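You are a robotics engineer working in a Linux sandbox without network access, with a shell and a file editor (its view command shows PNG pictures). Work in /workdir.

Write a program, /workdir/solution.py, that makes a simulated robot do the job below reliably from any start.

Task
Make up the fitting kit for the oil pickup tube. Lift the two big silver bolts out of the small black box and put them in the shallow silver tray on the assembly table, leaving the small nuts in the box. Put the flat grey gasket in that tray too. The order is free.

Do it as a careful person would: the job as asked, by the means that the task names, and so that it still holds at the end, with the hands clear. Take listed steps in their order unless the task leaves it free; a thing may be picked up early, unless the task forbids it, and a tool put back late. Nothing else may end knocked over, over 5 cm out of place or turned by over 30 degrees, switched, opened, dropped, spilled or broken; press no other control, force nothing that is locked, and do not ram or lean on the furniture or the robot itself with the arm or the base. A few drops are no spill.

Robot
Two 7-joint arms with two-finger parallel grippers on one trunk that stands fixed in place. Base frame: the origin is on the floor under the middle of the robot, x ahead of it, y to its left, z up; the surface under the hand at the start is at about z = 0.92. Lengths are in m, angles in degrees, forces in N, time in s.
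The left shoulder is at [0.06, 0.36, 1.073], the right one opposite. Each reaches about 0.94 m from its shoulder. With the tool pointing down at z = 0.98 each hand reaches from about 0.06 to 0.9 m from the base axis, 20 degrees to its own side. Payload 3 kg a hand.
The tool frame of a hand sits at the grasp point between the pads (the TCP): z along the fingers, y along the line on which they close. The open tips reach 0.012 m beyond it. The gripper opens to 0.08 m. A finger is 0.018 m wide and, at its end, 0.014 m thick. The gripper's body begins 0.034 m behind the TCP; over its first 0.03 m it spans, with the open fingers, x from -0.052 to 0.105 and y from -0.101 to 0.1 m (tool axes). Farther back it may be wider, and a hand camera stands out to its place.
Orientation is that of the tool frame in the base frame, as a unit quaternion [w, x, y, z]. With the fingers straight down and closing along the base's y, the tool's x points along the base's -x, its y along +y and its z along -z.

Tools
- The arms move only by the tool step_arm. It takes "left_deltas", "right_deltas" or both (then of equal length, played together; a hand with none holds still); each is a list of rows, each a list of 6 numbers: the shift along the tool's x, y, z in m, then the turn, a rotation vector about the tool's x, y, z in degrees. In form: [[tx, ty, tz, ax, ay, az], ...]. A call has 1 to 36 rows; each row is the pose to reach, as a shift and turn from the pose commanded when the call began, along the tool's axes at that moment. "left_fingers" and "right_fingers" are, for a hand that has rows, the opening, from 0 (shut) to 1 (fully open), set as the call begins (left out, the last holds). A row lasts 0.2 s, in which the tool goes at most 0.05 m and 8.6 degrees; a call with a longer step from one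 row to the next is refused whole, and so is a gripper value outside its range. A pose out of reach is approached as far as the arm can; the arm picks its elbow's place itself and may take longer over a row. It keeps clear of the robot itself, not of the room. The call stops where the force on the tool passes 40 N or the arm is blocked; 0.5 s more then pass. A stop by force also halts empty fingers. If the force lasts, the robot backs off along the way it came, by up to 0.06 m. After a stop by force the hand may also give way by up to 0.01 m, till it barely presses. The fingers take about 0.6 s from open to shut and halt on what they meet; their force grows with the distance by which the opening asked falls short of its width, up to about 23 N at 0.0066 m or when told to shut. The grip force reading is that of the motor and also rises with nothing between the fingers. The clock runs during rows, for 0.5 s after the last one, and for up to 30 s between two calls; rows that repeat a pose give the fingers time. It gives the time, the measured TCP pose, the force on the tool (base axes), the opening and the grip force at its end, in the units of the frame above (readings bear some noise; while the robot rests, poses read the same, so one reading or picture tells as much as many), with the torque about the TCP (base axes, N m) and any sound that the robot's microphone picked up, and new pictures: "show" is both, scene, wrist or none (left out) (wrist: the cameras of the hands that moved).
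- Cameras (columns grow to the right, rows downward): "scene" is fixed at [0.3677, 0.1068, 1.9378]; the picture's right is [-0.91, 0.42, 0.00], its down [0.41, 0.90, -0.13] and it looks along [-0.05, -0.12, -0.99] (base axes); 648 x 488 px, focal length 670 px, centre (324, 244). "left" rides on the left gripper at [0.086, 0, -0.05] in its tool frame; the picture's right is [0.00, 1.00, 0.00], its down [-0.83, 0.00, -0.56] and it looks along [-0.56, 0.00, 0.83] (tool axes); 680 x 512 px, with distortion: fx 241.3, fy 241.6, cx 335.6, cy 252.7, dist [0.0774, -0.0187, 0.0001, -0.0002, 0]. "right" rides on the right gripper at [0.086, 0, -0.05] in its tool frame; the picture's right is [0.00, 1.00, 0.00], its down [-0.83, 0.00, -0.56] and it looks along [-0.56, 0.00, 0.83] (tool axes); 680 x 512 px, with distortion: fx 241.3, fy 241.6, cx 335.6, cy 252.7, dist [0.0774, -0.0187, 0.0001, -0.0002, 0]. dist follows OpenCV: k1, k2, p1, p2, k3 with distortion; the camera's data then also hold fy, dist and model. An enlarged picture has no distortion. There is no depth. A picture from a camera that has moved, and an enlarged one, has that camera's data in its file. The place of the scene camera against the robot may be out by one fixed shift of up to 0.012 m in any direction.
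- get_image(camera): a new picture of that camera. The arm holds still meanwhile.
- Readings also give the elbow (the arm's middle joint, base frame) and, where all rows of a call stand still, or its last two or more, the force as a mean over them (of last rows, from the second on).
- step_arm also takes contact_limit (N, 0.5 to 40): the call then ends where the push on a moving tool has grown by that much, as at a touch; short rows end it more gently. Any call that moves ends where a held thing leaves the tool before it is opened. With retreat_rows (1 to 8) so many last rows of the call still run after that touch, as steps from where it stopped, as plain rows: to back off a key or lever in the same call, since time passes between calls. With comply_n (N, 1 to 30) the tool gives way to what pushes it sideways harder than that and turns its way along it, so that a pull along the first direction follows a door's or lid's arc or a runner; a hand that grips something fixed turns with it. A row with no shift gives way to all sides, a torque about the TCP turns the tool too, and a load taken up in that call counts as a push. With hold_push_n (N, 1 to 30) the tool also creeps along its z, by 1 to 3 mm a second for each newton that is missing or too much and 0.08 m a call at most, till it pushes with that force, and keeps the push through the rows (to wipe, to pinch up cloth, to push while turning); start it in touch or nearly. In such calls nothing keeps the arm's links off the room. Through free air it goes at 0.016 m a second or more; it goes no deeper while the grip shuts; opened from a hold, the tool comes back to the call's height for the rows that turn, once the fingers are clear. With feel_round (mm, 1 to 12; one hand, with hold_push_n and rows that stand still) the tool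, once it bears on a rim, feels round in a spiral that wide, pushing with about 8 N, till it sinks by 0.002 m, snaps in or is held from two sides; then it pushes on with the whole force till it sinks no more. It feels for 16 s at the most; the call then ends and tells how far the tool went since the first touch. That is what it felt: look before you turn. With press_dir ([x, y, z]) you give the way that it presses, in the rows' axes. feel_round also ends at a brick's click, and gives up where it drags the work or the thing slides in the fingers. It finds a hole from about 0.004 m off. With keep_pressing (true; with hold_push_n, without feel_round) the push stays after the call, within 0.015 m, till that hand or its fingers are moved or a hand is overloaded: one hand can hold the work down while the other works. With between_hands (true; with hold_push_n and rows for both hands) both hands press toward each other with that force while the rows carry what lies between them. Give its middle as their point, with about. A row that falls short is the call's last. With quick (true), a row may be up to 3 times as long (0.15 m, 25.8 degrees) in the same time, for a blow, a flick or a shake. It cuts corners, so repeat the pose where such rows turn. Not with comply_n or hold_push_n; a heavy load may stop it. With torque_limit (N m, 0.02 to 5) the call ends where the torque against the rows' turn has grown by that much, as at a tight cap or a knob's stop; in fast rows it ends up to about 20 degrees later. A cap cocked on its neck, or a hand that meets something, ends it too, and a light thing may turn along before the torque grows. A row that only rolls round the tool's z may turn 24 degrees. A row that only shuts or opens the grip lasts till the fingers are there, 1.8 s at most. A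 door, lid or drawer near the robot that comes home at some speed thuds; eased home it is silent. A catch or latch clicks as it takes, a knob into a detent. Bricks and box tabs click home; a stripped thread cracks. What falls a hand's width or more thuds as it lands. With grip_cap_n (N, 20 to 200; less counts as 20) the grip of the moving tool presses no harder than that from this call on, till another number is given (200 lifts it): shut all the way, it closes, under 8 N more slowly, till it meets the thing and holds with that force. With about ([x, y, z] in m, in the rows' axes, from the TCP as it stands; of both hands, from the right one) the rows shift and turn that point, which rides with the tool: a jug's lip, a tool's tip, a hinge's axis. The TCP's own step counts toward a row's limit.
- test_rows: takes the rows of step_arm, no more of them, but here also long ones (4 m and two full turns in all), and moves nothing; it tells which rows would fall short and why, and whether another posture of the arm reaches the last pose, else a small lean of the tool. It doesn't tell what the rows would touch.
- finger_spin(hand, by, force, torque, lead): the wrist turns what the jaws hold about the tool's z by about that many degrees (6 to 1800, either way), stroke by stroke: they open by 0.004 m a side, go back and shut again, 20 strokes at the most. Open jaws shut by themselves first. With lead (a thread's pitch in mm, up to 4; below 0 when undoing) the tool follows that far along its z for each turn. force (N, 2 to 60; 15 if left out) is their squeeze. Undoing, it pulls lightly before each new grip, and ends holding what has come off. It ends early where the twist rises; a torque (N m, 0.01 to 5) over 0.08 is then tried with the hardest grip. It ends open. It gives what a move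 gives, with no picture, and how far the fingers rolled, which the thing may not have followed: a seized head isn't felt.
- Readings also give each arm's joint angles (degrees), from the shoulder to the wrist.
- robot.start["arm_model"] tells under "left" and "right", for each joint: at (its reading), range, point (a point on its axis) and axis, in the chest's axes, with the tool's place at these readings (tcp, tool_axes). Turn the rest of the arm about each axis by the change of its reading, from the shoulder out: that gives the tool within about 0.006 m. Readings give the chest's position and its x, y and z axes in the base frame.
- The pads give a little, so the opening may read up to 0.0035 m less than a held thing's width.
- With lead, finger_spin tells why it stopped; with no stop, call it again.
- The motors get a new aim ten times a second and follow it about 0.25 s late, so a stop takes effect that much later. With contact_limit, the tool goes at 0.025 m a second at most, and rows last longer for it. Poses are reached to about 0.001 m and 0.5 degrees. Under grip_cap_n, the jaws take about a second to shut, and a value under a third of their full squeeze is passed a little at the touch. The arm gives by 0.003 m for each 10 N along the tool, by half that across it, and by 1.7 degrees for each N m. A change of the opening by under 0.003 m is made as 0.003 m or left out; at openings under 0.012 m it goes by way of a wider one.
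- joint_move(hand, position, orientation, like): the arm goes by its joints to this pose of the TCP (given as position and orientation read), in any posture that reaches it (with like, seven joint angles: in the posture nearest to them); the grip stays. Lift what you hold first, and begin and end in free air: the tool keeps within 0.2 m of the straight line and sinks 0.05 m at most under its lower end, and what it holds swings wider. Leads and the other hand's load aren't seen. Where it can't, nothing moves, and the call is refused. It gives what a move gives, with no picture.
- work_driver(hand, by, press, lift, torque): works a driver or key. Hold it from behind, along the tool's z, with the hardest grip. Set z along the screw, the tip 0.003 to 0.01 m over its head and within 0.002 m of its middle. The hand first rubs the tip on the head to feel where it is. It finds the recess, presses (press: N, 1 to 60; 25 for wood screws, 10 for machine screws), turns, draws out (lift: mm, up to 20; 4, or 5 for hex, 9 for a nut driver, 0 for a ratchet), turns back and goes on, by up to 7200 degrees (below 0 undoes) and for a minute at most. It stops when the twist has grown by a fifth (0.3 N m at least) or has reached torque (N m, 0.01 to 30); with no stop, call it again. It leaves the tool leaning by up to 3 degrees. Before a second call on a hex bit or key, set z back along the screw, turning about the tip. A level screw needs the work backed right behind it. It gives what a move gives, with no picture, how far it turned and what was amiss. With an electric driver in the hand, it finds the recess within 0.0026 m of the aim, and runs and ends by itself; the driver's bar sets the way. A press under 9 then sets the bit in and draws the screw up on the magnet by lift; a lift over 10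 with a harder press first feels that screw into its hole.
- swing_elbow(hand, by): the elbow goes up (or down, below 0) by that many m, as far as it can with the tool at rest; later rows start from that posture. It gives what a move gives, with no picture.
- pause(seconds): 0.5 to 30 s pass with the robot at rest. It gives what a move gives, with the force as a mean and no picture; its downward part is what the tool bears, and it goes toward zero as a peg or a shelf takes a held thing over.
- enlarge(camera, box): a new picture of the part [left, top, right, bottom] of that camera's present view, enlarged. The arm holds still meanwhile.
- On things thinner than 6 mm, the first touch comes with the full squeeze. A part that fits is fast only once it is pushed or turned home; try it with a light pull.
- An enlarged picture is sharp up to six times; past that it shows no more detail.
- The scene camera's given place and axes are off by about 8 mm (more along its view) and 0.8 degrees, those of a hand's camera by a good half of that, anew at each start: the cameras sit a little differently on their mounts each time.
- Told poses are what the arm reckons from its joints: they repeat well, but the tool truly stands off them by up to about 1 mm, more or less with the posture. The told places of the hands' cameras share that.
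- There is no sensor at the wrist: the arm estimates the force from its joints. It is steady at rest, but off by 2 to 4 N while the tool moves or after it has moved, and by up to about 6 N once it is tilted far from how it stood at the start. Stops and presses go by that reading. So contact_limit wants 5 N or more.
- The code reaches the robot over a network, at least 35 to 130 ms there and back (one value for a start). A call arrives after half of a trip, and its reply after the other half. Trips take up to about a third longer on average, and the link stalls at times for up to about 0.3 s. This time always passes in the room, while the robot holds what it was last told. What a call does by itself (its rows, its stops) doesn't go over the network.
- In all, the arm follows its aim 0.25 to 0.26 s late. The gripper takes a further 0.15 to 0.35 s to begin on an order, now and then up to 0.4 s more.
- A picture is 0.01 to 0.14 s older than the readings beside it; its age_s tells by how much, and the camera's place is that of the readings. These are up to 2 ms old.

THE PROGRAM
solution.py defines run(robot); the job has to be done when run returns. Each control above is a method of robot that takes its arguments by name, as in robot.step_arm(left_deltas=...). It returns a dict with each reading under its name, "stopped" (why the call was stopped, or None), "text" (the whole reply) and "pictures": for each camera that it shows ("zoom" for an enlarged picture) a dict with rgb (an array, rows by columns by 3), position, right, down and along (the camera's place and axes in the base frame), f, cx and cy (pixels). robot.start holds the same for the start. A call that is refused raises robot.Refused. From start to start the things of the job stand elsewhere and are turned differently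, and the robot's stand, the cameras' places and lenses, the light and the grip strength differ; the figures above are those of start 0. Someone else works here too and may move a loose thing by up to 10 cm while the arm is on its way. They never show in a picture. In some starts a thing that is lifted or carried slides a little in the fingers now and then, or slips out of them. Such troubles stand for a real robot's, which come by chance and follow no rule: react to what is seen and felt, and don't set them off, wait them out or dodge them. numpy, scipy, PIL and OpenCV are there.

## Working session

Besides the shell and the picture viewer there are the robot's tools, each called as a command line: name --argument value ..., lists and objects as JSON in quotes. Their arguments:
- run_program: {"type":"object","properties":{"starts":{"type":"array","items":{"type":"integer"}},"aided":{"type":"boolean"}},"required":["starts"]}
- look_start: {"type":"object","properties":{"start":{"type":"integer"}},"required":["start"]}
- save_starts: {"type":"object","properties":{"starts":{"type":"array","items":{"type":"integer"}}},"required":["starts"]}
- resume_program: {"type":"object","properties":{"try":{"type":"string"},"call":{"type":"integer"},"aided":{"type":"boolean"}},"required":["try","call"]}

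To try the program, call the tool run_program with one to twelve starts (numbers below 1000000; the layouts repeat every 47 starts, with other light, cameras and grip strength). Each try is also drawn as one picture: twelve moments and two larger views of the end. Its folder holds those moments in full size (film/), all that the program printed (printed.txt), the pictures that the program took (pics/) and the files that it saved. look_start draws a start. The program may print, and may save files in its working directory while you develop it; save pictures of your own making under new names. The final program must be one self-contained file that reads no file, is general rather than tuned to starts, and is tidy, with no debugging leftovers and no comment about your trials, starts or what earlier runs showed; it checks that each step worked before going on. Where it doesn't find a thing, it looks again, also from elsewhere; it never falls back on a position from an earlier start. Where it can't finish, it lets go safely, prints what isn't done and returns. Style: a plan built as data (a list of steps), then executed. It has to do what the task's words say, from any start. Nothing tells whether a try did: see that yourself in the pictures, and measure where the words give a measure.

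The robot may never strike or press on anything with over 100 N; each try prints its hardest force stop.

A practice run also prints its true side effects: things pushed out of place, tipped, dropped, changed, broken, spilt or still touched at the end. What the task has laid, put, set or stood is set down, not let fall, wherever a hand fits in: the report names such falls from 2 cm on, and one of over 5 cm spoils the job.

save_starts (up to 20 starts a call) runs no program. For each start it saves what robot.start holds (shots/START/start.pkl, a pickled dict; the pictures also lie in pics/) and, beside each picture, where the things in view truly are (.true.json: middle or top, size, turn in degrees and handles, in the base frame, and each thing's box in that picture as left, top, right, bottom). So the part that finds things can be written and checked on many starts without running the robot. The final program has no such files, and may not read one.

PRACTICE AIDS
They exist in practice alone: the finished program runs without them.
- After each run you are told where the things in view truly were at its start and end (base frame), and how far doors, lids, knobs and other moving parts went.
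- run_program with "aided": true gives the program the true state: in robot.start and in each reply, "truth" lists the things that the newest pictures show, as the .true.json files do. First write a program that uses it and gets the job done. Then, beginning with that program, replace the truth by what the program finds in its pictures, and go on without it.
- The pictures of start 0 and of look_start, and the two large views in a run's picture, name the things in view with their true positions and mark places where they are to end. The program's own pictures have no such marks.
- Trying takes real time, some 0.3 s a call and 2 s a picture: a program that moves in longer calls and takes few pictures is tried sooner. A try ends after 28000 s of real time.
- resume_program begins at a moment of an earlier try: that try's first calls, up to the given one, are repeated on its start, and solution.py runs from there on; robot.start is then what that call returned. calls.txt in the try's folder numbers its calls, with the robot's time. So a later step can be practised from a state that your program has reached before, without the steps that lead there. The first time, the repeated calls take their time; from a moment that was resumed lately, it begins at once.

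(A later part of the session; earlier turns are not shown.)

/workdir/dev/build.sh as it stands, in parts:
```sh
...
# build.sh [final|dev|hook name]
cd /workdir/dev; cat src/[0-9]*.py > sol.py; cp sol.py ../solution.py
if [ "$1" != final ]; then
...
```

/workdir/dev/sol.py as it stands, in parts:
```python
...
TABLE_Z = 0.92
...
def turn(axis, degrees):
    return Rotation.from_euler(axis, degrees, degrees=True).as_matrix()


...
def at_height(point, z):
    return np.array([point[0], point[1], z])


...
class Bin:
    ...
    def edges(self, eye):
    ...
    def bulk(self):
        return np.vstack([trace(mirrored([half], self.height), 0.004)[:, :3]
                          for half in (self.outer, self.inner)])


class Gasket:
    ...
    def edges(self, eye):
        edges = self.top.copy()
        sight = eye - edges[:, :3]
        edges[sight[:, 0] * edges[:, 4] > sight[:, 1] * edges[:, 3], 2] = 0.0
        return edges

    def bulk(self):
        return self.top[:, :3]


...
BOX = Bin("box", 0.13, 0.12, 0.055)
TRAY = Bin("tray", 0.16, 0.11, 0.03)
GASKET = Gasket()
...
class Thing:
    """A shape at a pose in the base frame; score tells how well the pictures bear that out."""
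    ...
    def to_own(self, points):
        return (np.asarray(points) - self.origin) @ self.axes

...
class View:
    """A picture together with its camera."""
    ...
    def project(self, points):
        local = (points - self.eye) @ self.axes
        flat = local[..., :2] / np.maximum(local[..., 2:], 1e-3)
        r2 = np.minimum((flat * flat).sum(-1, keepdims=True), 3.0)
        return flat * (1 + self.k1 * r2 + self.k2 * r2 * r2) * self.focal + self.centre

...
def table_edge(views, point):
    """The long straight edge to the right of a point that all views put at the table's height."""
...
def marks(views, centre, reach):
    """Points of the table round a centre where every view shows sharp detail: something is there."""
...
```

run_program --starts '[5,25,28,35]' --aided true

```text
start 5: the program ran to its end; ended at 200 s after 123 calls; force stops 0; side effects: none; picture: runs/014_start5/film.png
truly, at the start (base frame, m): flange bolt middle [0.365, 0.02, 0.947], turned -90.0 degrees; parts tray middle [0.544, -0.063, 0.935], turned -6.0 degrees; flange bolt middle [0.315, 0.08, 0.947], turned -90.0 degrees; flange gasket middle [0.678, -0.12, 0.921], turned 123.0 degrees; nut middle [0.305, 0.015, 0.928], turned -90.0 degrees; nut middle [0.375, 0.085, 0.928], turned -90.0 degrees; nut middle [0.34, 0.05, 0.928], turned -90.0 degrees; seal bag middle [0.681, 0.144, 0.923], turned -90.0 degrees; empty plastic bag middle [0.656, 0.062, 0.925], its own corners [[0.611, 0.108, 0.938], [0.587, 0.08, 0.923], [0.696, 0.006, 0.92], [0.725, 0.044, 0.922]], 71% lying open; oil pickup tube middle [0.795, -0.023, 0.938], turned -90.0 degrees; lid middle [0.935, 0.343, 1.118], turned -115.0 degrees; parts tray middle [0.34, 0.05, 0.947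], turned -90.0 degrees; dead blow mallet middle [0.734, 0.483, 0.951], turned -89.0 degrees; water bottle middle [0.935, 0.343, 1.021], turned -115.0 degrees; flange bolt middle [0.914, 0.051, 0.938], turned -52.0 degrees; flange bolt middle [0.913, 0.036, 0.938], turned -48.0 degrees
truly, at the end (base frame, m): flange bolt middle [0.593, -0.043, 0.947], turned -148.0 degrees; parts tray middle [0.545, -0.061, 0.935], turned -6.0 degrees; flange bolt middle [0.498, -0.034, 0.947], turned -134.0 degrees; flange gasket middle [0.529, -0.064, 0.925], turned 174.0 degrees; nut middle [0.305, 0.015, 0.928], turned -90.0 degrees; nut middle [0.375, 0.085, 0.928], turned -90.0 degrees; nut middle [0.34, 0.05, 0.928], turned -90.0 degrees; sponge middle [0.535, 0.55, 0.936]; piston middle [0.62, 0.67, 0.972], turned -70.0 degrees

start 25: the program ran to its end; ended at 162 s after 117 calls; force stops 0; side effects: none; picture: runs/014_start25/film.png
truly, at the start (base frame, m): flange bolt middle [0.415, -0.03, 0.947], turned -90.0 degrees; parts tray middle [0.603, -0.155, 0.935], turned -42.0 degrees; flange bolt middle [0.365, 0.03, 0.947], turned -90.0 degrees; flange gasket middle [0.741, -0.206, 0.921], turned -96.0 degrees; nut middle [0.355, -0.035, 0.928], turned -90.0 degrees; nut middle [0.425, 0.035, 0.928], turned -90.0 degrees; nut middle [0.39, 0.0, 0.928], turned -90.0 degrees; seal bag middle [0.731, 0.094, 0.923], turned -90.0 degrees; empty plastic bag middle [0.706, 0.012, 0.925], its own corners [[0.661, 0.058, 0.938], [0.637, 0.03, 0.923], [0.746, -0.044, 0.92], [0.775, -0.006, 0.922]], 71% lying open; dead blow mallet middle [0.784, 0.433, 0.951], turned -89.0 degrees; lid middle [0.985, 0.293, 1.118], turned -115.0 degrees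; parts tray middle [0.39, 0.0, 0.947], turned -90.0 degrees; sponge middle [0.585, 0.5, 0.936]
truly, at the end (base frame, m): flange bolt middle [0.581, -0.103, 0.947], turned -80.0 degrees; parts tray middle [0.604, -0.155, 0.935], turned -42.0 degrees; flange bolt middle [0.625, -0.207, 0.947], turned -140.0 degrees; flange gasket middle [0.602, -0.156, 0.925], turned -41.0 degrees; nut middle [0.355, -0.035, 0.928], turned -90.0 degrees; nut middle [0.425, 0.035, 0.928], turned -90.0 degrees; nut middle [0.39, 0.0, 0.928], turned -90.0 degrees; sponge middle [0.585, 0.5, 0.936]; piston middle [0.67, 0.62, 0.972], turned -70.0 degrees
put the gasket in the tray: the hand met something on its way down to the gasket

start 28: the program ran to its end; ended at 394 s after 234 calls; force stops 0; side effects: none; picture: runs/014_start28/film.png
truly, at the start (base frame, m): flange bolt middle [0.465, -0.03, 0.947], turned -90.0 degrees; parts tray middle [0.608, 0.192, 0.935], turned 44.0 degrees; flange bolt middle [0.415, 0.03, 0.947], turned -90.0 degrees; flange gasket middle [0.696, -0.201, 0.921], turned -179.0 degrees; nut middle [0.405, -0.035, 0.928], turned -90.0 degrees; nut middle [0.475, 0.035, 0.928], turned -90.0 degrees; nut middle [0.44, 0.0, 0.928], turned -90.0 degrees; parts tray middle [0.44, 0.0, 0.947], turned -90.0 degrees; sponge middle [0.635, 0.5, 0.936]; dead blow mallet middle [0.834, 0.433, 0.951], turned -89.0 degrees; seal bag middle [0.781, 0.094, 0.923], turned -90.0 degrees; piston middle [0.72, 0.62, 0.972], turned -70.0 degrees; lid middle [1.035, 0.293, 1.118], turned -115.0 degrees; empty plastic bag middle [0.756, 0.012, 0.925], its own corners [[0.711, 0.058, 0.938], [0.687, 0.03, 0.923], [0.796, -0.044, 0.92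], [0.825, -0.006, 0.922]], 71% lying open
truly, at the end (base frame, m): flange bolt middle [0.607, 0.191, 0.947], turned -83.0 degrees; parts tray middle [0.608, 0.192, 0.935], turned 44.0 degrees; flange bolt middle [0.647, 0.208, 0.947], turned -63.0 degrees; flange gasket middle [0.691, -0.228, 0.921], turned -94.0 degrees; nut middle [0.405, -0.035, 0.928], turned -90.0 degrees; nut middle [0.475, 0.035, 0.928], turned -90.0 degrees; nut middle [0.44, 0.0, 0.928], turned -90.0 degrees; sponge middle [0.635, 0.5, 0.936]; fuel injector middle [0.625, 0.73, 0.995], turned -90.0 degrees; piston middle [0.72, 0.62, 0.972], turned -70.0 degrees
put the gasket in the tray: the gasket is no longer where it was
put the gasket in the tray: the hand met something on its way down to the gasket
put the gasket in the tray: the hand met something on its way down to the gasket
put the gasket in the tray: the hand met something on its way down to the gasket
Not done: put the gasket in the tray
check the kit: the hand met something on its way down to the gasket
check the kit: the hand met something on its way down to the gasket
check the kit: the hand met something on its way down to the gasket
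check the kit: the hand met something on its way down to the gasket
Not done: check the kit

start 35: the program ran to its end; ended at 184 s after 121 calls; force stops 0; side effects: none; picture: runs/014_start35/film.png
truly, at the start (base frame, m): flange bolt middle [0.415, -0.03, 0.947], turned -90.0 degrees; parts tray middle [0.509, -0.202, 0.935], turned 3.0 degrees; flange bolt middle [0.365, 0.03, 0.947], turned -90.0 degrees; flange gasket middle [0.56, -0.024, 0.921], turned 151.0 degrees; nut middle [0.355, -0.035, 0.928], turned -90.0 degrees; nut middle [0.425, 0.035, 0.928], turned -90.0 degrees; nut middle [0.39, 0.0, 0.928], turned -90.0 degrees; seal bag middle [0.731, 0.094, 0.923], turned -90.0 degrees; dead blow mallet middle [0.784, 0.433, 0.951], turned -89.0 degrees; empty plastic bag middle [0.706, 0.012, 0.925], its own corners [[0.661, 0.058, 0.938], [0.637, 0.03, 0.923], [0.746, -0.044, 0.92], [0.775, -0.006, 0.922]], 71% lying open; lid middle [0.985, 0.293, 1.118], turned -115.0 degrees; water bottle middle [0.985, 0.293, 1.021], turned -115.0 degrees; sponge middle [0.585, 0.5, 0.936]; oil pickup tube middle [0.845, -0.073, 0.938], turned -90.0 degrees; parts tray middle [0.39, 0.0, 0.947], turned -90.0 degrees; thick flange bolt middle [1.014, 0.13, 0.935], turned -47.0 degrees
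truly, at the end (base frame, m): flange bolt middle [0.558, -0.174, 0.947], turned -87.0 degrees; parts tray middle [0.509, -0.201, 0.935], turned 3.0 degrees; flange bolt middle [0.46, -0.228, 0.947], turned -98.0 degrees; flange gasket middle [0.512, -0.203, 0.925], turned -177.0 degrees; nut middle [0.355, -0.034, 0.928], turned -90.0 degrees; nut middle [0.425, 0.035, 0.928], turned -90.0 degrees; nut middle [0.39, 0.0, 0.928], turned -90.0 degrees; sponge middle [0.585, 0.5, 0.936]; piston middle [0.67, 0.62, 0.972], turned -70.0 degrees
```

```bash
cd /workdir; sed 's/  */ /g' runs/014_start28/log.txt | awk '/table_edge/{f=1} f' | grep -v "^ > overhang.*None" | head -62 | cut -c1-230; echo; grep -B7 PRINT runs/014_start25/log.txt | cut -c1-230
```

```text
 > table_edge [pic6 pic7] [ 0.6942 -0.2005 0.92 ] = [0.6442,-0.2399,0.92]/-0/0:0.84 (1.7s)
 > slide_route right = [[ 0.6942 -0.2005 0.9337] yaw 0 open 0.018 merit 0.0000 [ 0.6916 -0.2002 0.9337] yaw 90 open 0.018 merit 0.0000 [ 0.6916 -0.2002 0.9337] yaw 90 open 0.018 merit 0.0000 [ 0.6914 -0.2302 0.9337] yaw 90 open 0.
18 36.2 r 7 [0.6948, -0.2004, 1.0306] j7 13.4 F [0.1, 0.0, 1.0] w 0.08 0.1 
19 41.4 r 6 [0.6949, -0.1994, 1.0304] j7 13.5 F [-0.3, 0.3, 0.8] w 0.0169 0.0 
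20 42.7 r 4 [0.6942, -0.2005, 0.9748] j7 13.0 F [-0.4, 0.8, 1.3] w 0.0169 0.0 
21 PIC 8 right B[0.415,0.03,0.947]/-90/0 B[0.465,-0.03,0.947]/-90/0 G[0.696,-0.201,0.921]/-179/0 T[0.608,0.192,0.935]/44/0
 > confirm gasket pic8 = True [0.6946,-0.2014,0.92]/1/0:0.79 (0.1s)
22 45.1 r 8 c [0.6943, -0.2015, 0.9378] j7 12.8 F [-0.5, -0.1, 3.6] w 0.0169 0.1 
23 47.3 r 7 c [0.6946, -0.2012, 0.9341] j7 12.8 F [0.3, 0.1, 3.2] w 0.0169 0.1 stopped in row 7 (right hand): the force on the tool changed by as much as was asked; the commanded pose now lies on the row's line, as far along as th
24 48.5 r 3 [0.695, -0.2013, 0.9339] j7 12.5 F [-1.6, 0.3, 9.3] w 0.0169 0.1 
25 51.4 r 12 [0.6926, -0.2, 0.9338] j7 -70.8 F [1.2, 0.4, 7.9] w 0.0169 0.1 
26 52.2 r 1 [0.6915, -0.2001, 0.934] j7 -70.8 F [2.9, 0.6, 7.6] w 0.0169 0.0 
27 53.5 r 4 [0.6905, -0.2285, 0.9337] j7 -73.6 F [-0.7, 5.4, 7.3] w 0.0169 0.0 
 > overhang_stance right [0.6907,-0.2285,0.92]/90/0:0.00 [0.6442,-0.2399,0.92]/-0/0:0.84 = [ 0.6906 -0.2527 0.9215] yaw -90 open 0.050 merit 0.0050 (0.0s)
 > overhang_stance right [0.6907,-0.2285,0.92]/90/0:0.00 [0.6442,-0.2399,0.92]/-0/0:0.84 = [ 0.6906 -0.2527 0.9215] yaw -90 open 0.050 merit 0.0050 (0.0s)
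28 55.5 r 7 [0.6902, -0.2305, 1.0258] j7 -74.9 F [0.1, 0.7, -1.6] w 0.0169 0.0 
29 56.3 r 1 [0.6909, -0.2283, 1.03] j7 -74.7 F [0.3, 0.3, -1.4] w 0.0169 0.1 
30 61.0 r 21 [0.6906, -0.2498, 1.0302] j7 78.8 F [-0.8, 0.6, 0.8] w 0.0169 0.1 
31 62.2 r 3 [0.6903, -0.2531, 1.0303] j7 98.1 F [0.5, 1.7, 0.3] w 0.0169 0.0 
32 64.5 r 6 [0.6903, -0.253, 1.0302] j7 98.0 F [0.4, 1.9, 0.5] w 0.0499 0.0 
33 65.9 r 4 [0.6901, -0.2524, 0.9745] j7 97.9 F [-0.7, 0.7, 1.2] w 0.0499 0.0 
34 PIC 9 right B[0.415,0.03,0.947]/-90/0 B[0.465,-0.03,0.947]/-90/0 G[0.695,-0.228,0.921]/-147/0 T[0.608,0.192,0.935]/44/0
 > confirm gasket pic9 = False [0.6907,-0.2285,0.92]/90/0:0.00 (0.1s)
PRINT put the gasket in the tray: the gasket is no longer where it was
35 67.4 r 4 [0.6903, -0.2534, 1.0299] j7 98.2 F [-0.1, 0.8, -0.6] w 0.0499 0.0 
36 70.7 r 13 [0.7235, -0.2215, 1.0904] j7 0.9 F [-1.4, 1.1, 0.5] w 0.0499 0.1 
37 PIC 10 right B[0.415,0.03,0.947]/-90/0 B[0.465,-0.03,0.947]/-90/0 G[0.695,-0.228,0.921]/-147/0 T[0.608,0.192,0.935]/44/0
 > candidates gasket [pic10] [ 0.6907 -0.2285 0.92 ] 0.075 = [[0.6935,-0.2278,0.92]/32/0:0.63 [0.6722,-0.2047,0.92]/34/0:0.16 [0.633,-0.2194,0.92]/21/0:0.11] (0.2s)
 > inspect gasket [ 0.6907 -0.2285 0.92 ] = [[0.6935,-0.2278,0.92]/32/0:0.63] (16.1s)
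38 73.2 r 5 [0.5752, -0.1861, 1.1991] j7 13.8 F [-0.7, 0.4, 0.9] w 0.0499 0.0 
39 PIC 11 right B[0.415,0.03,0.947]/-90/0 B[0.465,-0.03,0.947]/-90/0 G[0.695,-0.228,0.921]/-147/0 T[0.608,0.192,0.935]/44/0 X[0.44,0.0,0.947]/-90/0
40 74.5 r 3 [0.5667, -0.0877, 1.2008] j7 23.7 F [0.2, -0.4, 1.4] w 0.0499 0.1 
41 PIC 12 right B[0.415,0.03,0.947]/-90/0 B[0.465,-0.03,0.947]/-90/0 G[0.695,-0.228,0.921]/-147/0 T[0.608,0.192,0.935]/44/0 X[0.44,0.0,0.947]/-90/0
 > table_edge [pic11 pic12] [ 0.6935 -0.2278 0.92 ] = [0.6435,-0.2401,0.92]/-0/0:0.74 (1.2s)
 > slide_route right = [[ 0.6935 -0.2278 0.9337] yaw 32 open 0.018 merit 0.0000 [ 0.6914 -0.2004 0.9337] yaw 90 open 0.018 merit 0.0000 [ 0.6914 -0.2004 0.9337] yaw 90 open 0.018 merit 0.0000 [ 0.6913 -0.2304 0.9337] yaw 90 open 0
42 79.6 r 7 [0.6933, -0.2283, 1.0306] j7 -18.6 F [1.4, 1.1, 0.9] w 0.0499 0.0 
43 82.7 r 6 [0.6931, -0.2281, 1.0309] j7 -18.6 F [1.4, 1.2, 1.0] w 0.0183 0.0 
44 84.1 r 4 [0.6932, -0.2281, 0.975] j7 -18.7 F [-0.5, 0.4, 2.4] w 0.0183 0.2 
45 PIC 13 right B[0.415,0.03,0.947]/-90/0 B[0.465,-0.03,0.947]/-90/0 G[0.695,-0.228,0.921]/-147/0 T[0.608,0.192,0.935]/44/0
 > confirm gasket pic13 = True [0.6943,-0.2289,0.92]/33/0:0.65 (0.1s)
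46 86.4 r 8 c [0.6944, -0.229, 0.9387] j7 -19.0 F [0.4, 1.6, 1.5] w 0.0183 0.0 
47 88.5 r 7 c [0.6953, -0.2282, 0.9341] j7 -19.0 F [0.1, 1.8, 2.0] w 0.0183 0.4 stopped in row 7 (right hand): the force on the tool changed by as much as was asked; the commanded pose now lies on the row's line, as far along as t
48 89.6 r 3 [0.6952, -0.2281, 0.9339] j7 -18.9 F [0.8, 1.9, 8.2] w 0.0183 0.0 
49 91.8 r 8 [0.6918, -0.2014, 0.934] j7 -69.7 F [0.1, -3.3, 9.1] w 0.0181 0.2 
50 92.5 r 1 [0.6919, -0.2007, 0.934] j7 -69.6 F [0.3, -4.2, 9.4] w 0.0181 0.1 
51 93.9 r 4 [0.6906, -0.2276, 0.9339] j7 -72.4 F [0.0, 4.6, 7.8] w 0.0183 0.0 
 > overhang_stance right [0.6907,-0.2287,0.92]/90/0:0.00 [0.6435,-0.2401,0.92]/-0/0:0.74 = [ 0.6907 -0.253 0.9215] yaw -90 open 0.050 merit 0.0050 (0.0s)
 > overhang_stance right [0.6907,-0.2287,0.92]/90/0:0.00 [0.6435,-0.2401,0.92]/-0/0:0.74 = [ 0.6907 -0.253 0.9215] yaw -90 open 0.050 merit 0.0050 (0.0s)
52 95.9 r 7 [0.6896, -0.2294, 1.0258] j7 -74.0 F [1.0, 1.1, 0.0] w 0.0183 0.0 
53 97.4 r 1 [0.6909, -0.228, 1.0292] j7 -73.9 F [0.2, 2.2, 0.6] w 0.0183 0.0 
54 102.3 r 21 [0.6911, -0.251, 1.0303] j7 79.2 F [0.5, 2.1, 0.7] w 0.0183 0.1 
55 103.4 r 3 [0.6899, -0.2523, 1.0298] j7 98.9 F [0.0, 0.3, 2.4] w 0.0183 0.0 
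56 105.6 r 6 [0.6907, -0.2526, 1.0305] j7 99.0 F [-0.2, 0.4, 0.8] w 0.0503 0.0 
57 107.1 r 4 [0.6906, -0.253, 0.9738] j7 98.2 F [0.1, 0.6, 1.0] w 0.0503 0.0 
58 PIC 14 right B[0.415,0.03,0.947]/-90/0 B[0.465,-0.03,0.947]/-90/0 G[0.694,-0.23,0.921]/-111/0 T[0.608,0.192,0.935]/44/0
 > confirm gasket pic14 = True [0.6935,-0.2291,0.92]/69/0:0.69 (0.1s)
 > slide_route right = [[ 0.6935 -0.2291 0.9337] yaw 69 open 0.018 merit 0.0000 [ 0.6908 -0.2008 0.9337] yaw 90 open 0.018 merit 0.0000 [ 0.6908 -0.2008 0.9337] yaw 90 open 0.018 merit 0.0000 [ 0.6905 -0.2308 0.9337] yaw 90 open 0
59 109.7 r 4 [0.6905, -0.2527, 1.0296] j7 99.0 F [0.2, 0.9, 0.5] w 0.0503 0.0 
60 114.2 r 20 [0.6929, -0.229, 1.0309] j7 -54.6 F [-0.5, 0.0, 1.1] w 0.0503 0.1 
61 117.6 r 6 [0.693, -0.2291, 1.0311] j7 -54.1 F [-0.6, 0.7, 0.9] w 0.0173 0.0 
62 119.0 r 4 [0.6937, -0.2294, 0.9748] j7 -53.4 F [0.3, 1.0, 1.9] w 0.0173 0.0 
63 PIC 15 right B[0.415,0.03,0.947]/-90/0 B[0.465,-0.03,0.947]/-90/0 G[0.694,-0.23,0.921]/-111/0 T[0.608,0.192,0.935]/44/0

30 44.5 r 6  [0.7338, -0.2528, 1.0298] j7 96.9 F [0.9, -1.3, -0.8] w 0.0497 0.0 
31 45.9 r 4  [0.734, -0.2536, 0.9748] j7 96.8 F [-0.7, -0.7, -0.2] w 0.0497 0.1 
32 PIC 9 right B[0.365,0.03,0.947]/-90/0 B[0.415,-0.03,0.947]/-90/0 G[0.734,-0.231,0.921]/-90/0 T[0.603,-0.155,0.935]/-42/0
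   > confirm  gasket pic9 = True [0.735,-0.2308,0.92]/90/0:0.61 (0.1s)
   > overhang_stance right [0.735,-0.2308,0.92]/90/0:0.61 [0.7339,-0.2411,0.92]/-0/0:0.77 = [ 0.7349 -0.2537  0.9215] yaw -90 open 0.050 merit 0.0050  (0.0s)
33 47.1 r 2  [0.7354, -0.2533, 0.9711] j7 96.8 F [0.2, 0.0, -0.1] w 0.0497 0.2 
34 49.7 r 10 c [0.7352, -0.2538, 0.9323] j7 96.6 F [0.7, -1.5, 1.4] w 0.0497 0.1 stopped in row 10 (right hand): the force on the tool changed by as much as was asked; the commanded pose now lies on the row's line, as far along as
PRINT put the gasket in the tray: the hand met something on its way down to the gasket
```

```bash
cd /workdir; for s in 5 25 35 28; do echo == $s; grep -E "table_edge|overhang_stance.*:0\.[1-9]. \[|slide_route|confirm  gasket|r 1[01] c|PRINT" runs/014_start$s/log.txt | sed 's/  */ /g; s/merit [0-9.]*//g; s/stopped in.*/STOP/' | cut -c1-170 | head -14; done
```

```text
== 5
 > table_edge [pic6 pic7] [ 0.6788 -0.12 0.92 ] = [0.6288,-0.1936,0.92]/-0/0:0.79 (1.8s)
 > overhang_stance right [0.6788,-0.12,0.92]/123/0:0.69 [0.6288,-0.1936,0.92]/-0/0:0.79 = None (0.0s)
 > slide_route right = [[ 0.6788 -0.12 0.9337] yaw 123 open 0.018  [ 0.6689 -0.1539 0.9337] yaw 123 open 0.018  [ 0.6689 -0.1539 0.9337] yaw 90 open 0.018  [ 0.6688 -0.18
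 > confirm gasket pic8 = True [0.6786,-0.1206,0.92]/123/0:0.74 (0.1s)
 > confirm gasket pic9 = True [0.674,-0.18,0.92]/110/0:0.67 (0.1s)
 > overhang_stance right [0.674,-0.18,0.92]/110/0:0.67 [0.6681,-0.1909,0.92]/0/0:0.77 = None (0.0s)
 > overhang_stance right [0.674,-0.18,0.92]/110/0:0.67 [0.6681,-0.1909,0.92]/0/0:0.77 = None (0.0s)
 > slide_route right = [[ 0.674 -0.18 0.9337] yaw 110 open 0.018  [ 0.6703 -0.1509 0.9337] yaw 90 open 0.018  [ 0.6703 -0.1509 0.9337] yaw 90 open 0.018  [ 0.6703 -0.1809
 > confirm gasket pic10 = True [0.6729,-0.1817,0.92]/110/0:0.71 (0.1s)
 > confirm gasket pic11 = True [0.6709,-0.1777,0.92]/94/0:0.69 (0.1s)
 > overhang_stance right [0.6709,-0.1777,0.92]/94/0:0.69 [0.669,-0.1907,0.92]/0/0:0.76 = [ 0.6727 -0.2057 0.9215] yaw -86 open 0.050  (0.0s)
53 101.0 r 10 c [0.6728, -0.2058, 0.9213] j7 98.7 F [0.4, -1.3, 0.0] w 0.05 0.0 
 > confirm gasket pic28 = True [0.5291,-0.064,0.924]/174/0:0.79 (0.1s)
== 25
 > table_edge [pic6 pic7] [ 0.74 -0.2062 0.92 ] = [0.69,-0.2404,0.92]/-0/0:0.48 (1.4s)
 > overhang_stance right [0.74,-0.2062,0.92]/84/0:0.67 [0.69,-0.2404,0.92]/-0/0:0.48 = None (0.0s)
 > slide_route right = [[ 0.74 -0.2062 0.9337] yaw -6 open 0.038  [ 0.7342 -0.2004 0.9337] yaw -0 open 0.038  [ 0.7342 -0.2004 0.9337] yaw -0 open 0.038  [ 0.7342 -0.2304
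 > confirm gasket pic8 = True [0.7404,-0.2058,0.92]/83/0:0.85 (0.1s)
 > confirm gasket pic9 = True [0.735,-0.2308,0.92]/90/0:0.61 (0.1s)
 > overhang_stance right [0.735,-0.2308,0.92]/90/0:0.61 [0.7339,-0.2411,0.92]/-0/0:0.77 = [ 0.7349 -0.2537 0.9215] yaw -90 open 0.050  (0.0s)
34 49.7 r 10 c [0.7352, -0.2538, 0.9323] j7 96.6 F [0.7, -1.5, 1.4] w 0.0497 0.1 STOP
PRINT put the gasket in the tray: the hand met something on its way down to the gasket
 > table_edge [pic11 pic12] [ 0.7336 -0.2308 0.92 ] = [0.6836,-0.2404,0.92]/0/0:0.54 (1.6s)
 > overhang_stance right [0.7336,-0.2308,0.92]/91/0:0.57 [0.6836,-0.2404,0.92]/0/0:0.54 = [ 0.7338 -0.2533 0.9215] yaw -89 open 0.050  (0.0s)
 > overhang_stance right [0.7336,-0.2308,0.92]/91/0:0.57 [0.6836,-0.2404,0.92]/0/0:0.54 = [ 0.7338 -0.2533 0.9215] yaw -89 open 0.050  (0.0s)
 > confirm gasket pic13 = True [0.7355,-0.2306,0.92]/90/0:0.61 (0.1s)
 > overhang_stance right [0.7355,-0.2306,0.92]/90/0:0.61 [0.7336,-0.2408,0.92]/-0/0:0.76 = [ 0.7355 -0.2535 0.9215] yaw -90 open 0.050  (0.0s)
47 69.9 r 10 c [0.7355, -0.2542, 0.9208] j7 98.3 F [-0.7, -0.8, 1.8] w 0.0497 0.2 
== 35
 > table_edge [pic6 pic7] [ 0.5605 -0.0234 0.92 ] = [0.5105,-0.2399,0.92]/0/0:0.44 (1.5s)
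 > overhang_stance right [0.5605,-0.0234,0.92]/151/0:0.77 [0.5105,-0.2399,0.92]/0/0:0.44 = None (0.0s)
 > slide_route right = [[ 0.5605 -0.0234 0.9337] yaw 151 open 0.018  [ 0.6465 -0.1499 0.9337] yaw 90 open 0.018  [ 0.6465 -0.1999 0.9337] yaw 90 open 0.018  [ 0.6465 -0.2
 > confirm gasket pic8 = True [0.5599,-0.0232,0.92]/151/0:0.73 (0.1s)
 > confirm gasket pic9 = True [0.6466,-0.2203,0.92]/101/0:0.64 (0.1s)
 > overhang_stance right [0.6466,-0.2203,0.92]/101/0:0.64 [0.6462,-0.2414,0.92]/0/0:0.67 = None (0.0s)
 > overhang_stance right [0.6466,-0.2203,0.92]/101/0:0.64 [0.6462,-0.2414,0.92]/0/0:0.67 = None (0.0s)
 > slide_route right = [[ 0.6466 -0.2203 0.9337] yaw -79 open 0.018  [ 0.6465 -0.2014 0.9337] yaw -90 open 0.018  [ 0.6465 -0.2014 0.9337] yaw -90 open 0.018  [ 0.6465 -0
 > confirm gasket pic10 = True [0.6466,-0.2205,0.92]/101/0:0.73 (0.1s)
 > confirm gasket pic11 = True [0.6453,-0.2291,0.92]/92/0:0.71 (0.1s)
 > overhang_stance right [0.6453,-0.2291,0.92]/92/0:0.71 [0.6455,-0.2412,0.92]/0/0:0.68 = [ 0.6464 -0.2554 0.9215] yaw -88 open 0.050  (0.0s)
51 88.9 r 10 c [0.6464, -0.2555, 0.9219] j7 95.9 F [0.5, -2.0, 2.6] w 0.0504 0.1 
 > confirm gasket pic28 = True [0.513,-0.2022,0.924]/3/0:0.78 (0.1s)
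== 28
 > table_edge [pic6 pic7] [ 0.6942 -0.2005 0.92 ] = [0.6442,-0.2399,0.92]/-0/0:0.84 (1.7s)
 > overhang_stance right [0.6942,-0.2005,0.92]/0/0:0.75 [0.6442,-0.2399,0.92]/-0/0:0.84 = None (0.0s)
 > slide_route right = [[ 0.6942 -0.2005 0.9337] yaw 0 open 0.018  [ 0.6916 -0.2002 0.9337] yaw 90 open 0.018  [ 0.6916 -0.2002 0.9337] yaw 90 open 0.018  [ 0.6914 -0.230
 > confirm gasket pic8 = True [0.6946,-0.2014,0.92]/1/0:0.79 (0.1s)
 > confirm gasket pic9 = False [0.6907,-0.2285,0.92]/90/0:0.00 (0.1s)
PRINT put the gasket in the tray: the gasket is no longer where it was
 > table_edge [pic11 pic12] [ 0.6935 -0.2278 0.92 ] = [0.6435,-0.2401,0.92]/-0/0:0.74 (1.2s)
 > overhang_stance right [0.6935,-0.2278,0.92]/32/0:0.63 [0.6435,-0.2401,0.92]/-0/0:0.74 = None (0.0s)
 > slide_route right = [[ 0.6935 -0.2278 0.9337] yaw 32 open 0.018  [ 0.6914 -0.2004 0.9337] yaw 90 open 0.018  [ 0.6914 -0.2004 0.9337] yaw 90 open 0.018  [ 0.6913 -0.23
 > confirm gasket pic13 = True [0.6943,-0.2289,0.92]/33/0:0.65 (0.1s)
 > confirm gasket pic14 = True [0.6935,-0.2291,0.92]/69/0:0.69 (0.1s)
 > overhang_stance right [0.6935,-0.2291,0.92]/69/0:0.69 [0.6906,-0.2408,0.92]/-0/0:0.78 = None (0.0s)
 > overhang_stance right [0.6935,-0.2291,0.92]/69/0:0.69 [0.6906,-0.2408,0.92]/-0/0:0.78 = None (0.0s)
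 > slide_route right = [[ 0.6935 -0.2291 0.9337] yaw 69 open 0.018  [ 0.6908 -0.2008 0.9337] yaw 90 open 0.018  [ 0.6908 -0.2008 0.9337] yaw 90 open 0.018  [ 0.6905 -0.23
```

```bash
cd /workdir; cat > dev/pk.py <<'E'
import pickle,sys,cv2,numpy as np,glob
sys.path.insert(0,'/workdir/dev')
from sol import *
def load(d):
    P=pickle.load(open(f'/workdir/runs/{d}/pics.pkl','rb'))
    return P
def view(p):
    q=dict(p['pic']);q['rgb']=cv2.imdecode(q['rgb'],1);v=View(q,p['err']);v.bgr=q['rgb'][...,::-1].copy();return v
def true(p,what):
    o=[]
    for t in p['truth'] or []:
        n=t['name']
        if what=='tray' and n=='parts tray' and t['size'][0]>.15: o.append(Thing(TRAY,at_height(t['centre'],TABLE_Z),turn('z',t['yaw'])))
        if what=='box' and n=='parts tray' and t['size'][0]<.15: o.append(Thing(BOX,at_height(t['centre'],TABLE_Z),turn('z',t['yaw'])))
        if what=='gasket' and n=='flange gasket': o.append(Thing(GASKET,at_height(t['centre'],t['foot_top_z'][0]),turn('z',t['yaw'])))
    return o[0] if o else None
def draw(v,pts,col=(0,0,255),r=1):
    for x,y in v.project(pts): cv2.circle(v.bgr,(int(round(x)),int(round(y))),r,col,-1)
def sheet(ims,cols,w):
    ims=[cv2.resize(i,(w,w*3//4),interpolation=cv2.INTER_AREA) for i in ims]
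    while len(ims)%cols: ims.append(ims[0]*0)
    cv2.imwrite('/workdir/dev/m.png',np.vstack([np.hstack(ims[i:i+cols]) for i in range(0,len(ims),cols)]))
E
python3 - <<'E'
import sys;sys.path.insert(0,'/workdir/dev')
from pk import *
ims=[]
for s in (5,25,28,35):
    P=load(f'014_start{s}');V=[view(P[6]),view(P[7])];g=true(P[6],'gasket')
    pts=marks(V,g.origin-[0,0.08,0],0.3);e=table_edge(V,g.origin)
    kn=[x for x in (g,true(P[7],'tray'),true(P[3],'box')) if x]
    named=cKDTree(np.vstack([t.bulk()[:,:2] for t in kn]));un=(named.query(pts[:,:2])[0]>0.025)&(e.to_own(pts)[:,1]>0.018)
    draw(V[0],pts[un]+[0,0,.01],r=2);draw(V[0],e.edges(V[0].eye)[0],(0,255,0));ims.append(V[0].bgr)
sheet(ims,2,680)
E
```

```text
(no output)
```

View /workdir/dev/m.png

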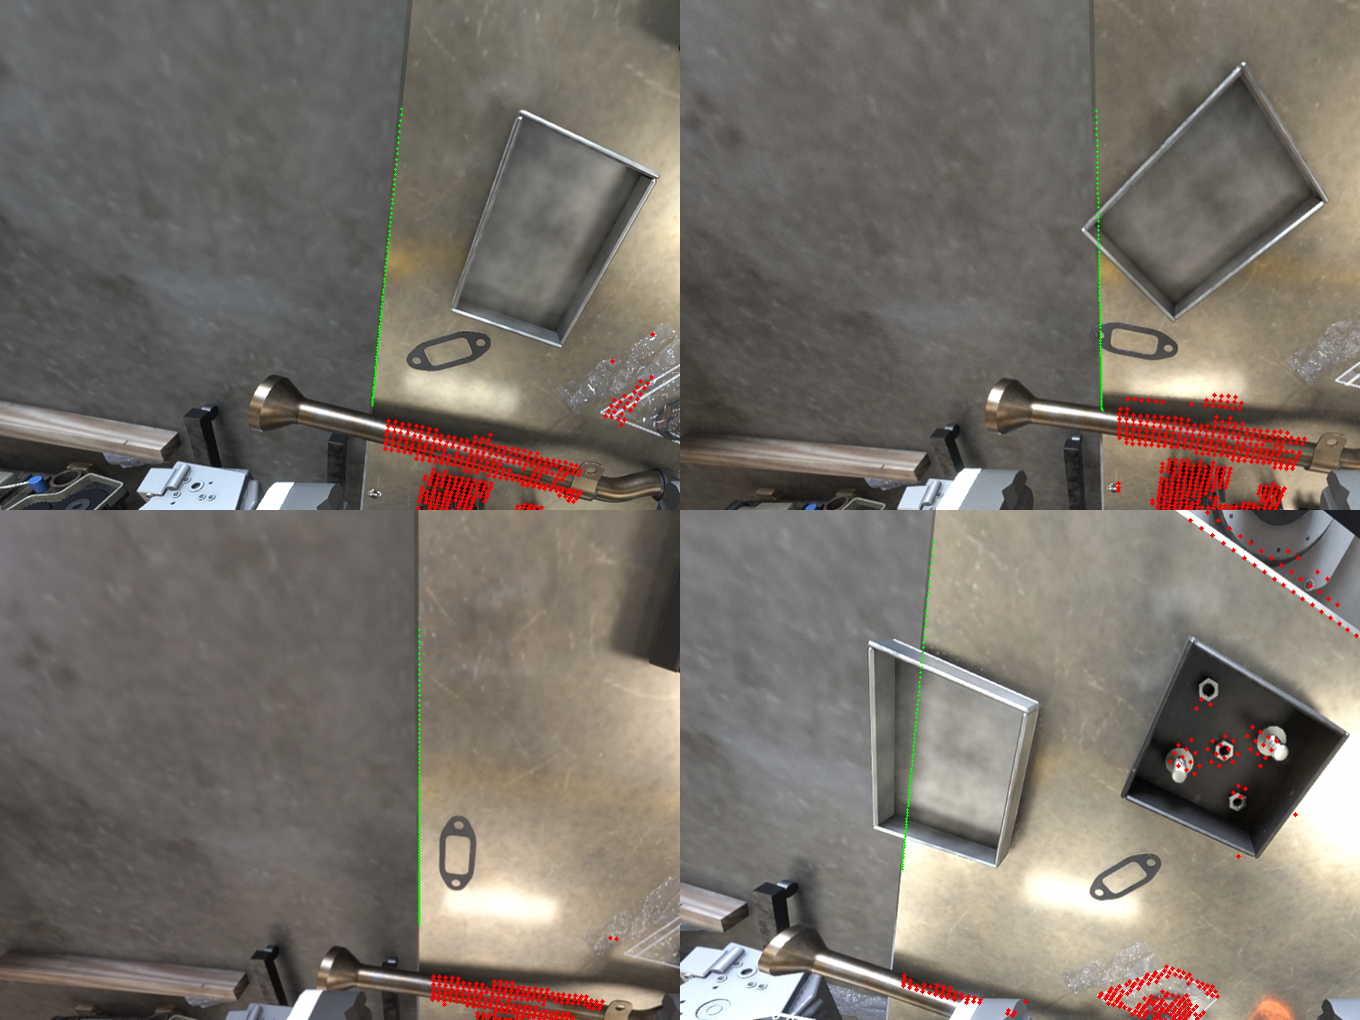

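```bash
cd /workdir/dev && ls && cat build.sh && wc -l src/* && cat src/00* src/10_shapes.py
```

```text
__pycache__
build.sh
cal.py
cal1.npy
cal2.npy
cal3.npy
cal7.npy
devlog.py
exp.py
exp2.py
exp3.py
geo.py
lib.py
m.png
mont.py
ov.py
ov0.png
ov1.png
ov2.png
pk.py
sol.py
src
sum.py
t1.py
t2.py
vis.py
#!/bin/bash
# build.sh [final|dev|hook name]
cd /workdir/dev; cat src/[0-9]*.py > sol.py; cp sol.py ../solution.py
if [ "$1" != final ]; then
printf '\n\nimport sys; sys.path.insert(0,"/workdir/dev"); import devlog\n' >> ../solution.py
if [ "$1" = dev ]; then echo 'run = devlog.wrap(globals())' >> ../solution.py; else echo "import hooks; run = devlog.wrap(globals(), hooks.$1)" >> ../solution.py; fi
fi
python3 -c "import sol"
  240 src/10_shapes.py
  164 src/20_vision.py
  172 src/30_hand.py
  114 src/35_stance.py
  361 src/40_job.py
 1051 total
"""Make up the oil pickup tube's fitting kit: the gasket and two bolts go into the tray.

Things are found by fitting edge models of them to the pictures. A hand's camera is first
calibrated on that hand's own fingers. Lengths are in m, angles in degrees.
"""
import itertools
from dataclasses import dataclass, replace

import cv2
import numpy as np
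from scipy import fft, ndimage
from scipy.spatial import cKDTree
from scipy.spatial.transform import Rotation

TABLE_Z = 0.92
WALL = 0.004                  # walls and floors of the box and the tray
FLOOR_Z = TABLE_Z + WALL


# ---------------------------------------------------------------- geometry

def turn(axis, degrees):
    return Rotation.from_euler(axis, degrees, degrees=True).as_matrix()


def heading(degrees):
    return np.array([np.cos(np.radians(degrees)), np.sin(np.radians(degrees)), 0.0])


def bearing(vector):
    return float(np.degrees(np.arctan2(vector[1], vector[0])))


def at_height(point, z):
    return np.array([point[0], point[1], z])


def apart(a, b):
    """Level distance between two points."""
    return float(np.hypot(a[0] - b[0], a[1] - b[1]))


def trace(corners, spacing, closed=True):
    """Edge samples along a polyline, as rows of [point, unit tangent]."""
    corners = np.asarray(corners, float)
    if closed:
        corners = np.vstack([corners, corners[:1]])
    run = np.r_[0, np.cumsum(np.linalg.norm(np.diff(corners, axis=0), axis=1))]
    marks = np.linspace(0, run[-1], max(2, int(run[-1] / spacing) + 1))
    points = np.stack([np.interp(marks, run, column) for column in corners.T], 1)
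    steps = np.diff(points, axis=0)
    return np.hstack([points[:-1] + steps / 2, steps / np.linalg.norm(steps, axis=1)[:, None]])


def ring(radius, z, x=0.0, sides=24):
    angles = np.linspace(0, 2 * np.pi, sides, endpoint=False)
    return np.stack([x + radius * np.cos(angles), radius * np.sin(angles), np.full(sides, z)], 1)


def mirrored(quarter, z):
    """The anticlockwise outline that has this first quadrant and two axes of symmetry."""
    q = np.asarray(quarter, float)
    flat = np.vstack([q, (q * [-1, 1])[::-1], -q, (q * [1, -1])[::-1]])
    return np.c_[flat, np.full(len(flat), z)]


# ---------------------------------------------------------------- shapes
# edges(eye) gives the edges that are seen from eye, both in the shape's own frame. grain is the
# scale at which a shape is searched for, period the turn after which it looks the same.

class Bin:
    """An open rectangular container with a rounded rim; the origin is under its middle."""
    grain, period, sure = 0.002, 180, 0.3
    rests = [(0.0, 0)]

    def __init__(self, name, length, width, height):
        self.name, self.height = name, height
        self.outer = np.array([length, width]) / 2
        self.inner = self.outer - WALL
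        self.radius = float(np.hypot(*self.outer))
        self.rim = trace(mirrored([self.outer - WALL / 2], height - WALL / 2), 0.003)
        self.inside = self._walls(self.inner, WALL)
        self.outside = self._walls(self.outer - 0.0005, 0.0005)

    def _walls(self, half, z):
        foot = mirrored([half], z)
        posts = [trace([c, at_height(c, self.height - WALL)], 0.003, closed=False) for c in foot]
        return np.vstack([trace(foot, 0.003), *posts])

    def shows(self, points, eye):
        """Which of these points inside the bin are seen through its opening."""
        share = (self.height - points[:, 2:]) / (eye[2] - points[:, 2:])
        crossing = points[:, :2] + share * (eye[:2] - points[:, :2])
        return (np.abs(crossing) < self.inner).all(1)

    def edges(self, eye):
        across = np.cross(self.rim[:, :3] - eye, self.rim[:, 3:])
        across *= WALL / 2 / np.linalg.norm(across, axis=1)[:, None]
        rim = [self.rim + np.c_[side * across, np.zeros_like(across)] for side in (-1, 0, 1)]
        flat = self.outside[:, :2]
        facing = (np.abs(flat) > self.outer - 0.001) & (np.sign(flat) * eye[:2] > self.outer)
        return np.vstack([*rim, self.inside[self.shows(self.inside[:, :3], eye)],
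                          self.outside[facing.any(1)]])

    def bulk(self):
        return np.vstack([trace(mirrored([half], self.height), 0.004)[:, :3]
                          for half in (self.outer, self.inner)])


class Gasket:
    """The flat two-hole gasket; the origin is the middle of its underside, x its long axis."""
    name, grain, period, sure = "gasket", 0.0014, 180, 0.4
    rests = [(0.0, 0)]
    radius, width, thickness = 0.0465, 0.038, 0.0015

    def __init__(self):
        outline = [(46.5, 0.5), (46.2, 3.2), (44.5, 6.3), (42.6, 8.5), (39.3, 10.7), (31, 15.1),
                   (26.5, 17), (21, 18.4), (16, 19)]
        window = [(24, 6.5), (23.2, 9.6), (21, 11.8), (18, 12.5)]
        top = self.thickness
        holes = [mirrored(np.array(window) / 1000, top), ring(0.0048, top, 0.036),
                 ring(0.0048, top, -0.036)]
        self.top = np.vstack([trace(mirrored(np.array(outline) / 1000, top), 0.002),
                              *(trace(hole[::-1], 0.002) for hole in holes)])

    def edges(self, eye):
        edges = self.top.copy()
        sight = eye - edges[:, :3]
        edges[sight[:, 0] * edges[:, 4] > sight[:, 1] * edges[:, 3], 2] = 0.0
        return edges

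    def bulk(self):
        return self.top[:, :3]


class Bolt:
    """A flange bolt; the origin is on its axis near the middle, z runs from head to tip."""
    name, grain, period, sure = "bolt", 0.0008, 360, 0.42
    radius, shank, flange, head = 0.024, 0.006, 0.0117, 0.0088
    head_z, flange_z, tip_z = -0.024, -0.0135, 0.0215
    width = 2 * shank
    rests = [(-head_z, 0), (0.0095, 99)]

    def edges(self, eye):
        toward = heading(bearing(eye))
        side = np.cross([0, 0, 1], toward)
        spans = [(self.shank, self.flange_z, self.tip_z - 0.001)]
        slope = np.hypot(*eye[:2]) / max(eye[2] - self.flange_z, 1e-6)
        if slope > 2:
            spans.append((self.head, self.head_z, self.flange_z - 0.003))
        flanks = [trace([at_height(s * r * side, low), at_height(s * r * side, high)],
                        0.0012 / np.clip(slope, 0.05, 1), closed=False)
                  for r, low, high in spans for s in (-1, 1)]
        flange = trace(ring(self.flange, self.flange_z), 0.0012)
        behind = ((np.abs(flange[:, :3] @ side) < self.shank) & (flange[:, :3] @ toward < 0)
                  & (slope > 0.16))
        return np.vstack([*flanks, flange[~behind],
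                          trace(ring(self.shank - 0.0006, self.tip_z), 0.0012)])

    def bulk(self):
        shank = [ring(self.shank, z, sides=12) for z in np.linspace(self.flange_z, self.tip_z, 9)]
        return np.vstack([ring(self.head, self.head_z), ring(self.flange, self.flange_z), *shank])


class TableEdge:
    """A stretch of the table's edge; x runs along it and y onto the table."""
    name, sure = "table edge", 0.4

    def __init__(self, radius):
        self.radius = radius

    def edges(self, eye):
        return trace([(-self.radius, 0, 0), (self.radius, 0, 0)], self.radius / 40, closed=False)


class Fingers:
    """The edges of the two fingertips that a hand's camera sees, in the tool frame."""
    radius = 0.05

    def __init__(self, opening):
        lines = [[(9, 9.3, 9), (9, 9.3, -5.8)], [(9, 8.3, -5.8), (-9, 8.3, -5.8)]] * 2 + [
            [(9, 0, 9.4), (9, 14.2, 9.4), (9, 14.2, -5.8)], [(9, 15.6, -5.8), (9, 25.5, -21)],
            [(-9, 0, -5.8), (-9, 8.3, -5.8), (-10, 18, -21.7)], [(9, 0, -5.8), (9, 8.3, -5.8)]]
        self.seen = np.vstack([
            trace((np.array(line) / 1000 + [0, opening / 2, 0]) * [1, s, 1], 0.001, closed=False)
            for line in lines for s in (-1, 1)])

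    def edges(self, eye):
        return self.seen


BOX = Bin("box", 0.13, 0.12, 0.055)
TRAY = Bin("tray", 0.16, 0.11, 0.03)
GASKET = Gasket()
BOLT = Bolt()


@dataclass
class Thing:
    """A shape at a pose in the base frame; score tells how well the pictures bear that out."""
    shape: object
    origin: np.ndarray
    axes: np.ndarray
    score: float = 0.0

    @property
    def yaw(self):
        return bearing(self.axes[:, 0])

    @property
    def upright(self):
        return self.axes[2, 2] > 0.9

    @property
    def sure(self):
        return self.score > self.shape.sure

    def carried(self, old, new):
        """This thing after the frame that it rides on has gone from old to new."""
        return replace(self, origin=new.to_base(old.to_own(self.origin)),
                       axes=new.axes @ old.axes.T @ self.axes)

    def holds(self, points, slack=0.0):
        """Whether these points all lie within the walls of this bin."""
        return bool((np.abs(self.to_own(points)[..., :2]) < self.shape.inner + slack).all())

    def to_base(self, points):
        return np.asarray(points) @ self.axes.T + self.origin

    def to_own(self, points):
        return (np.asarray(points) - self.origin) @ self.axes

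    def edges(self, eye):
        edges = self.shape.edges(self.to_own(eye))
        return self.to_base(edges[:, :3]), edges[:, 3:] @ self.axes.T

    def bulk(self):
        return self.to_base(self.shape.bulk())

cat: 'src/00*': No such file or directory
```

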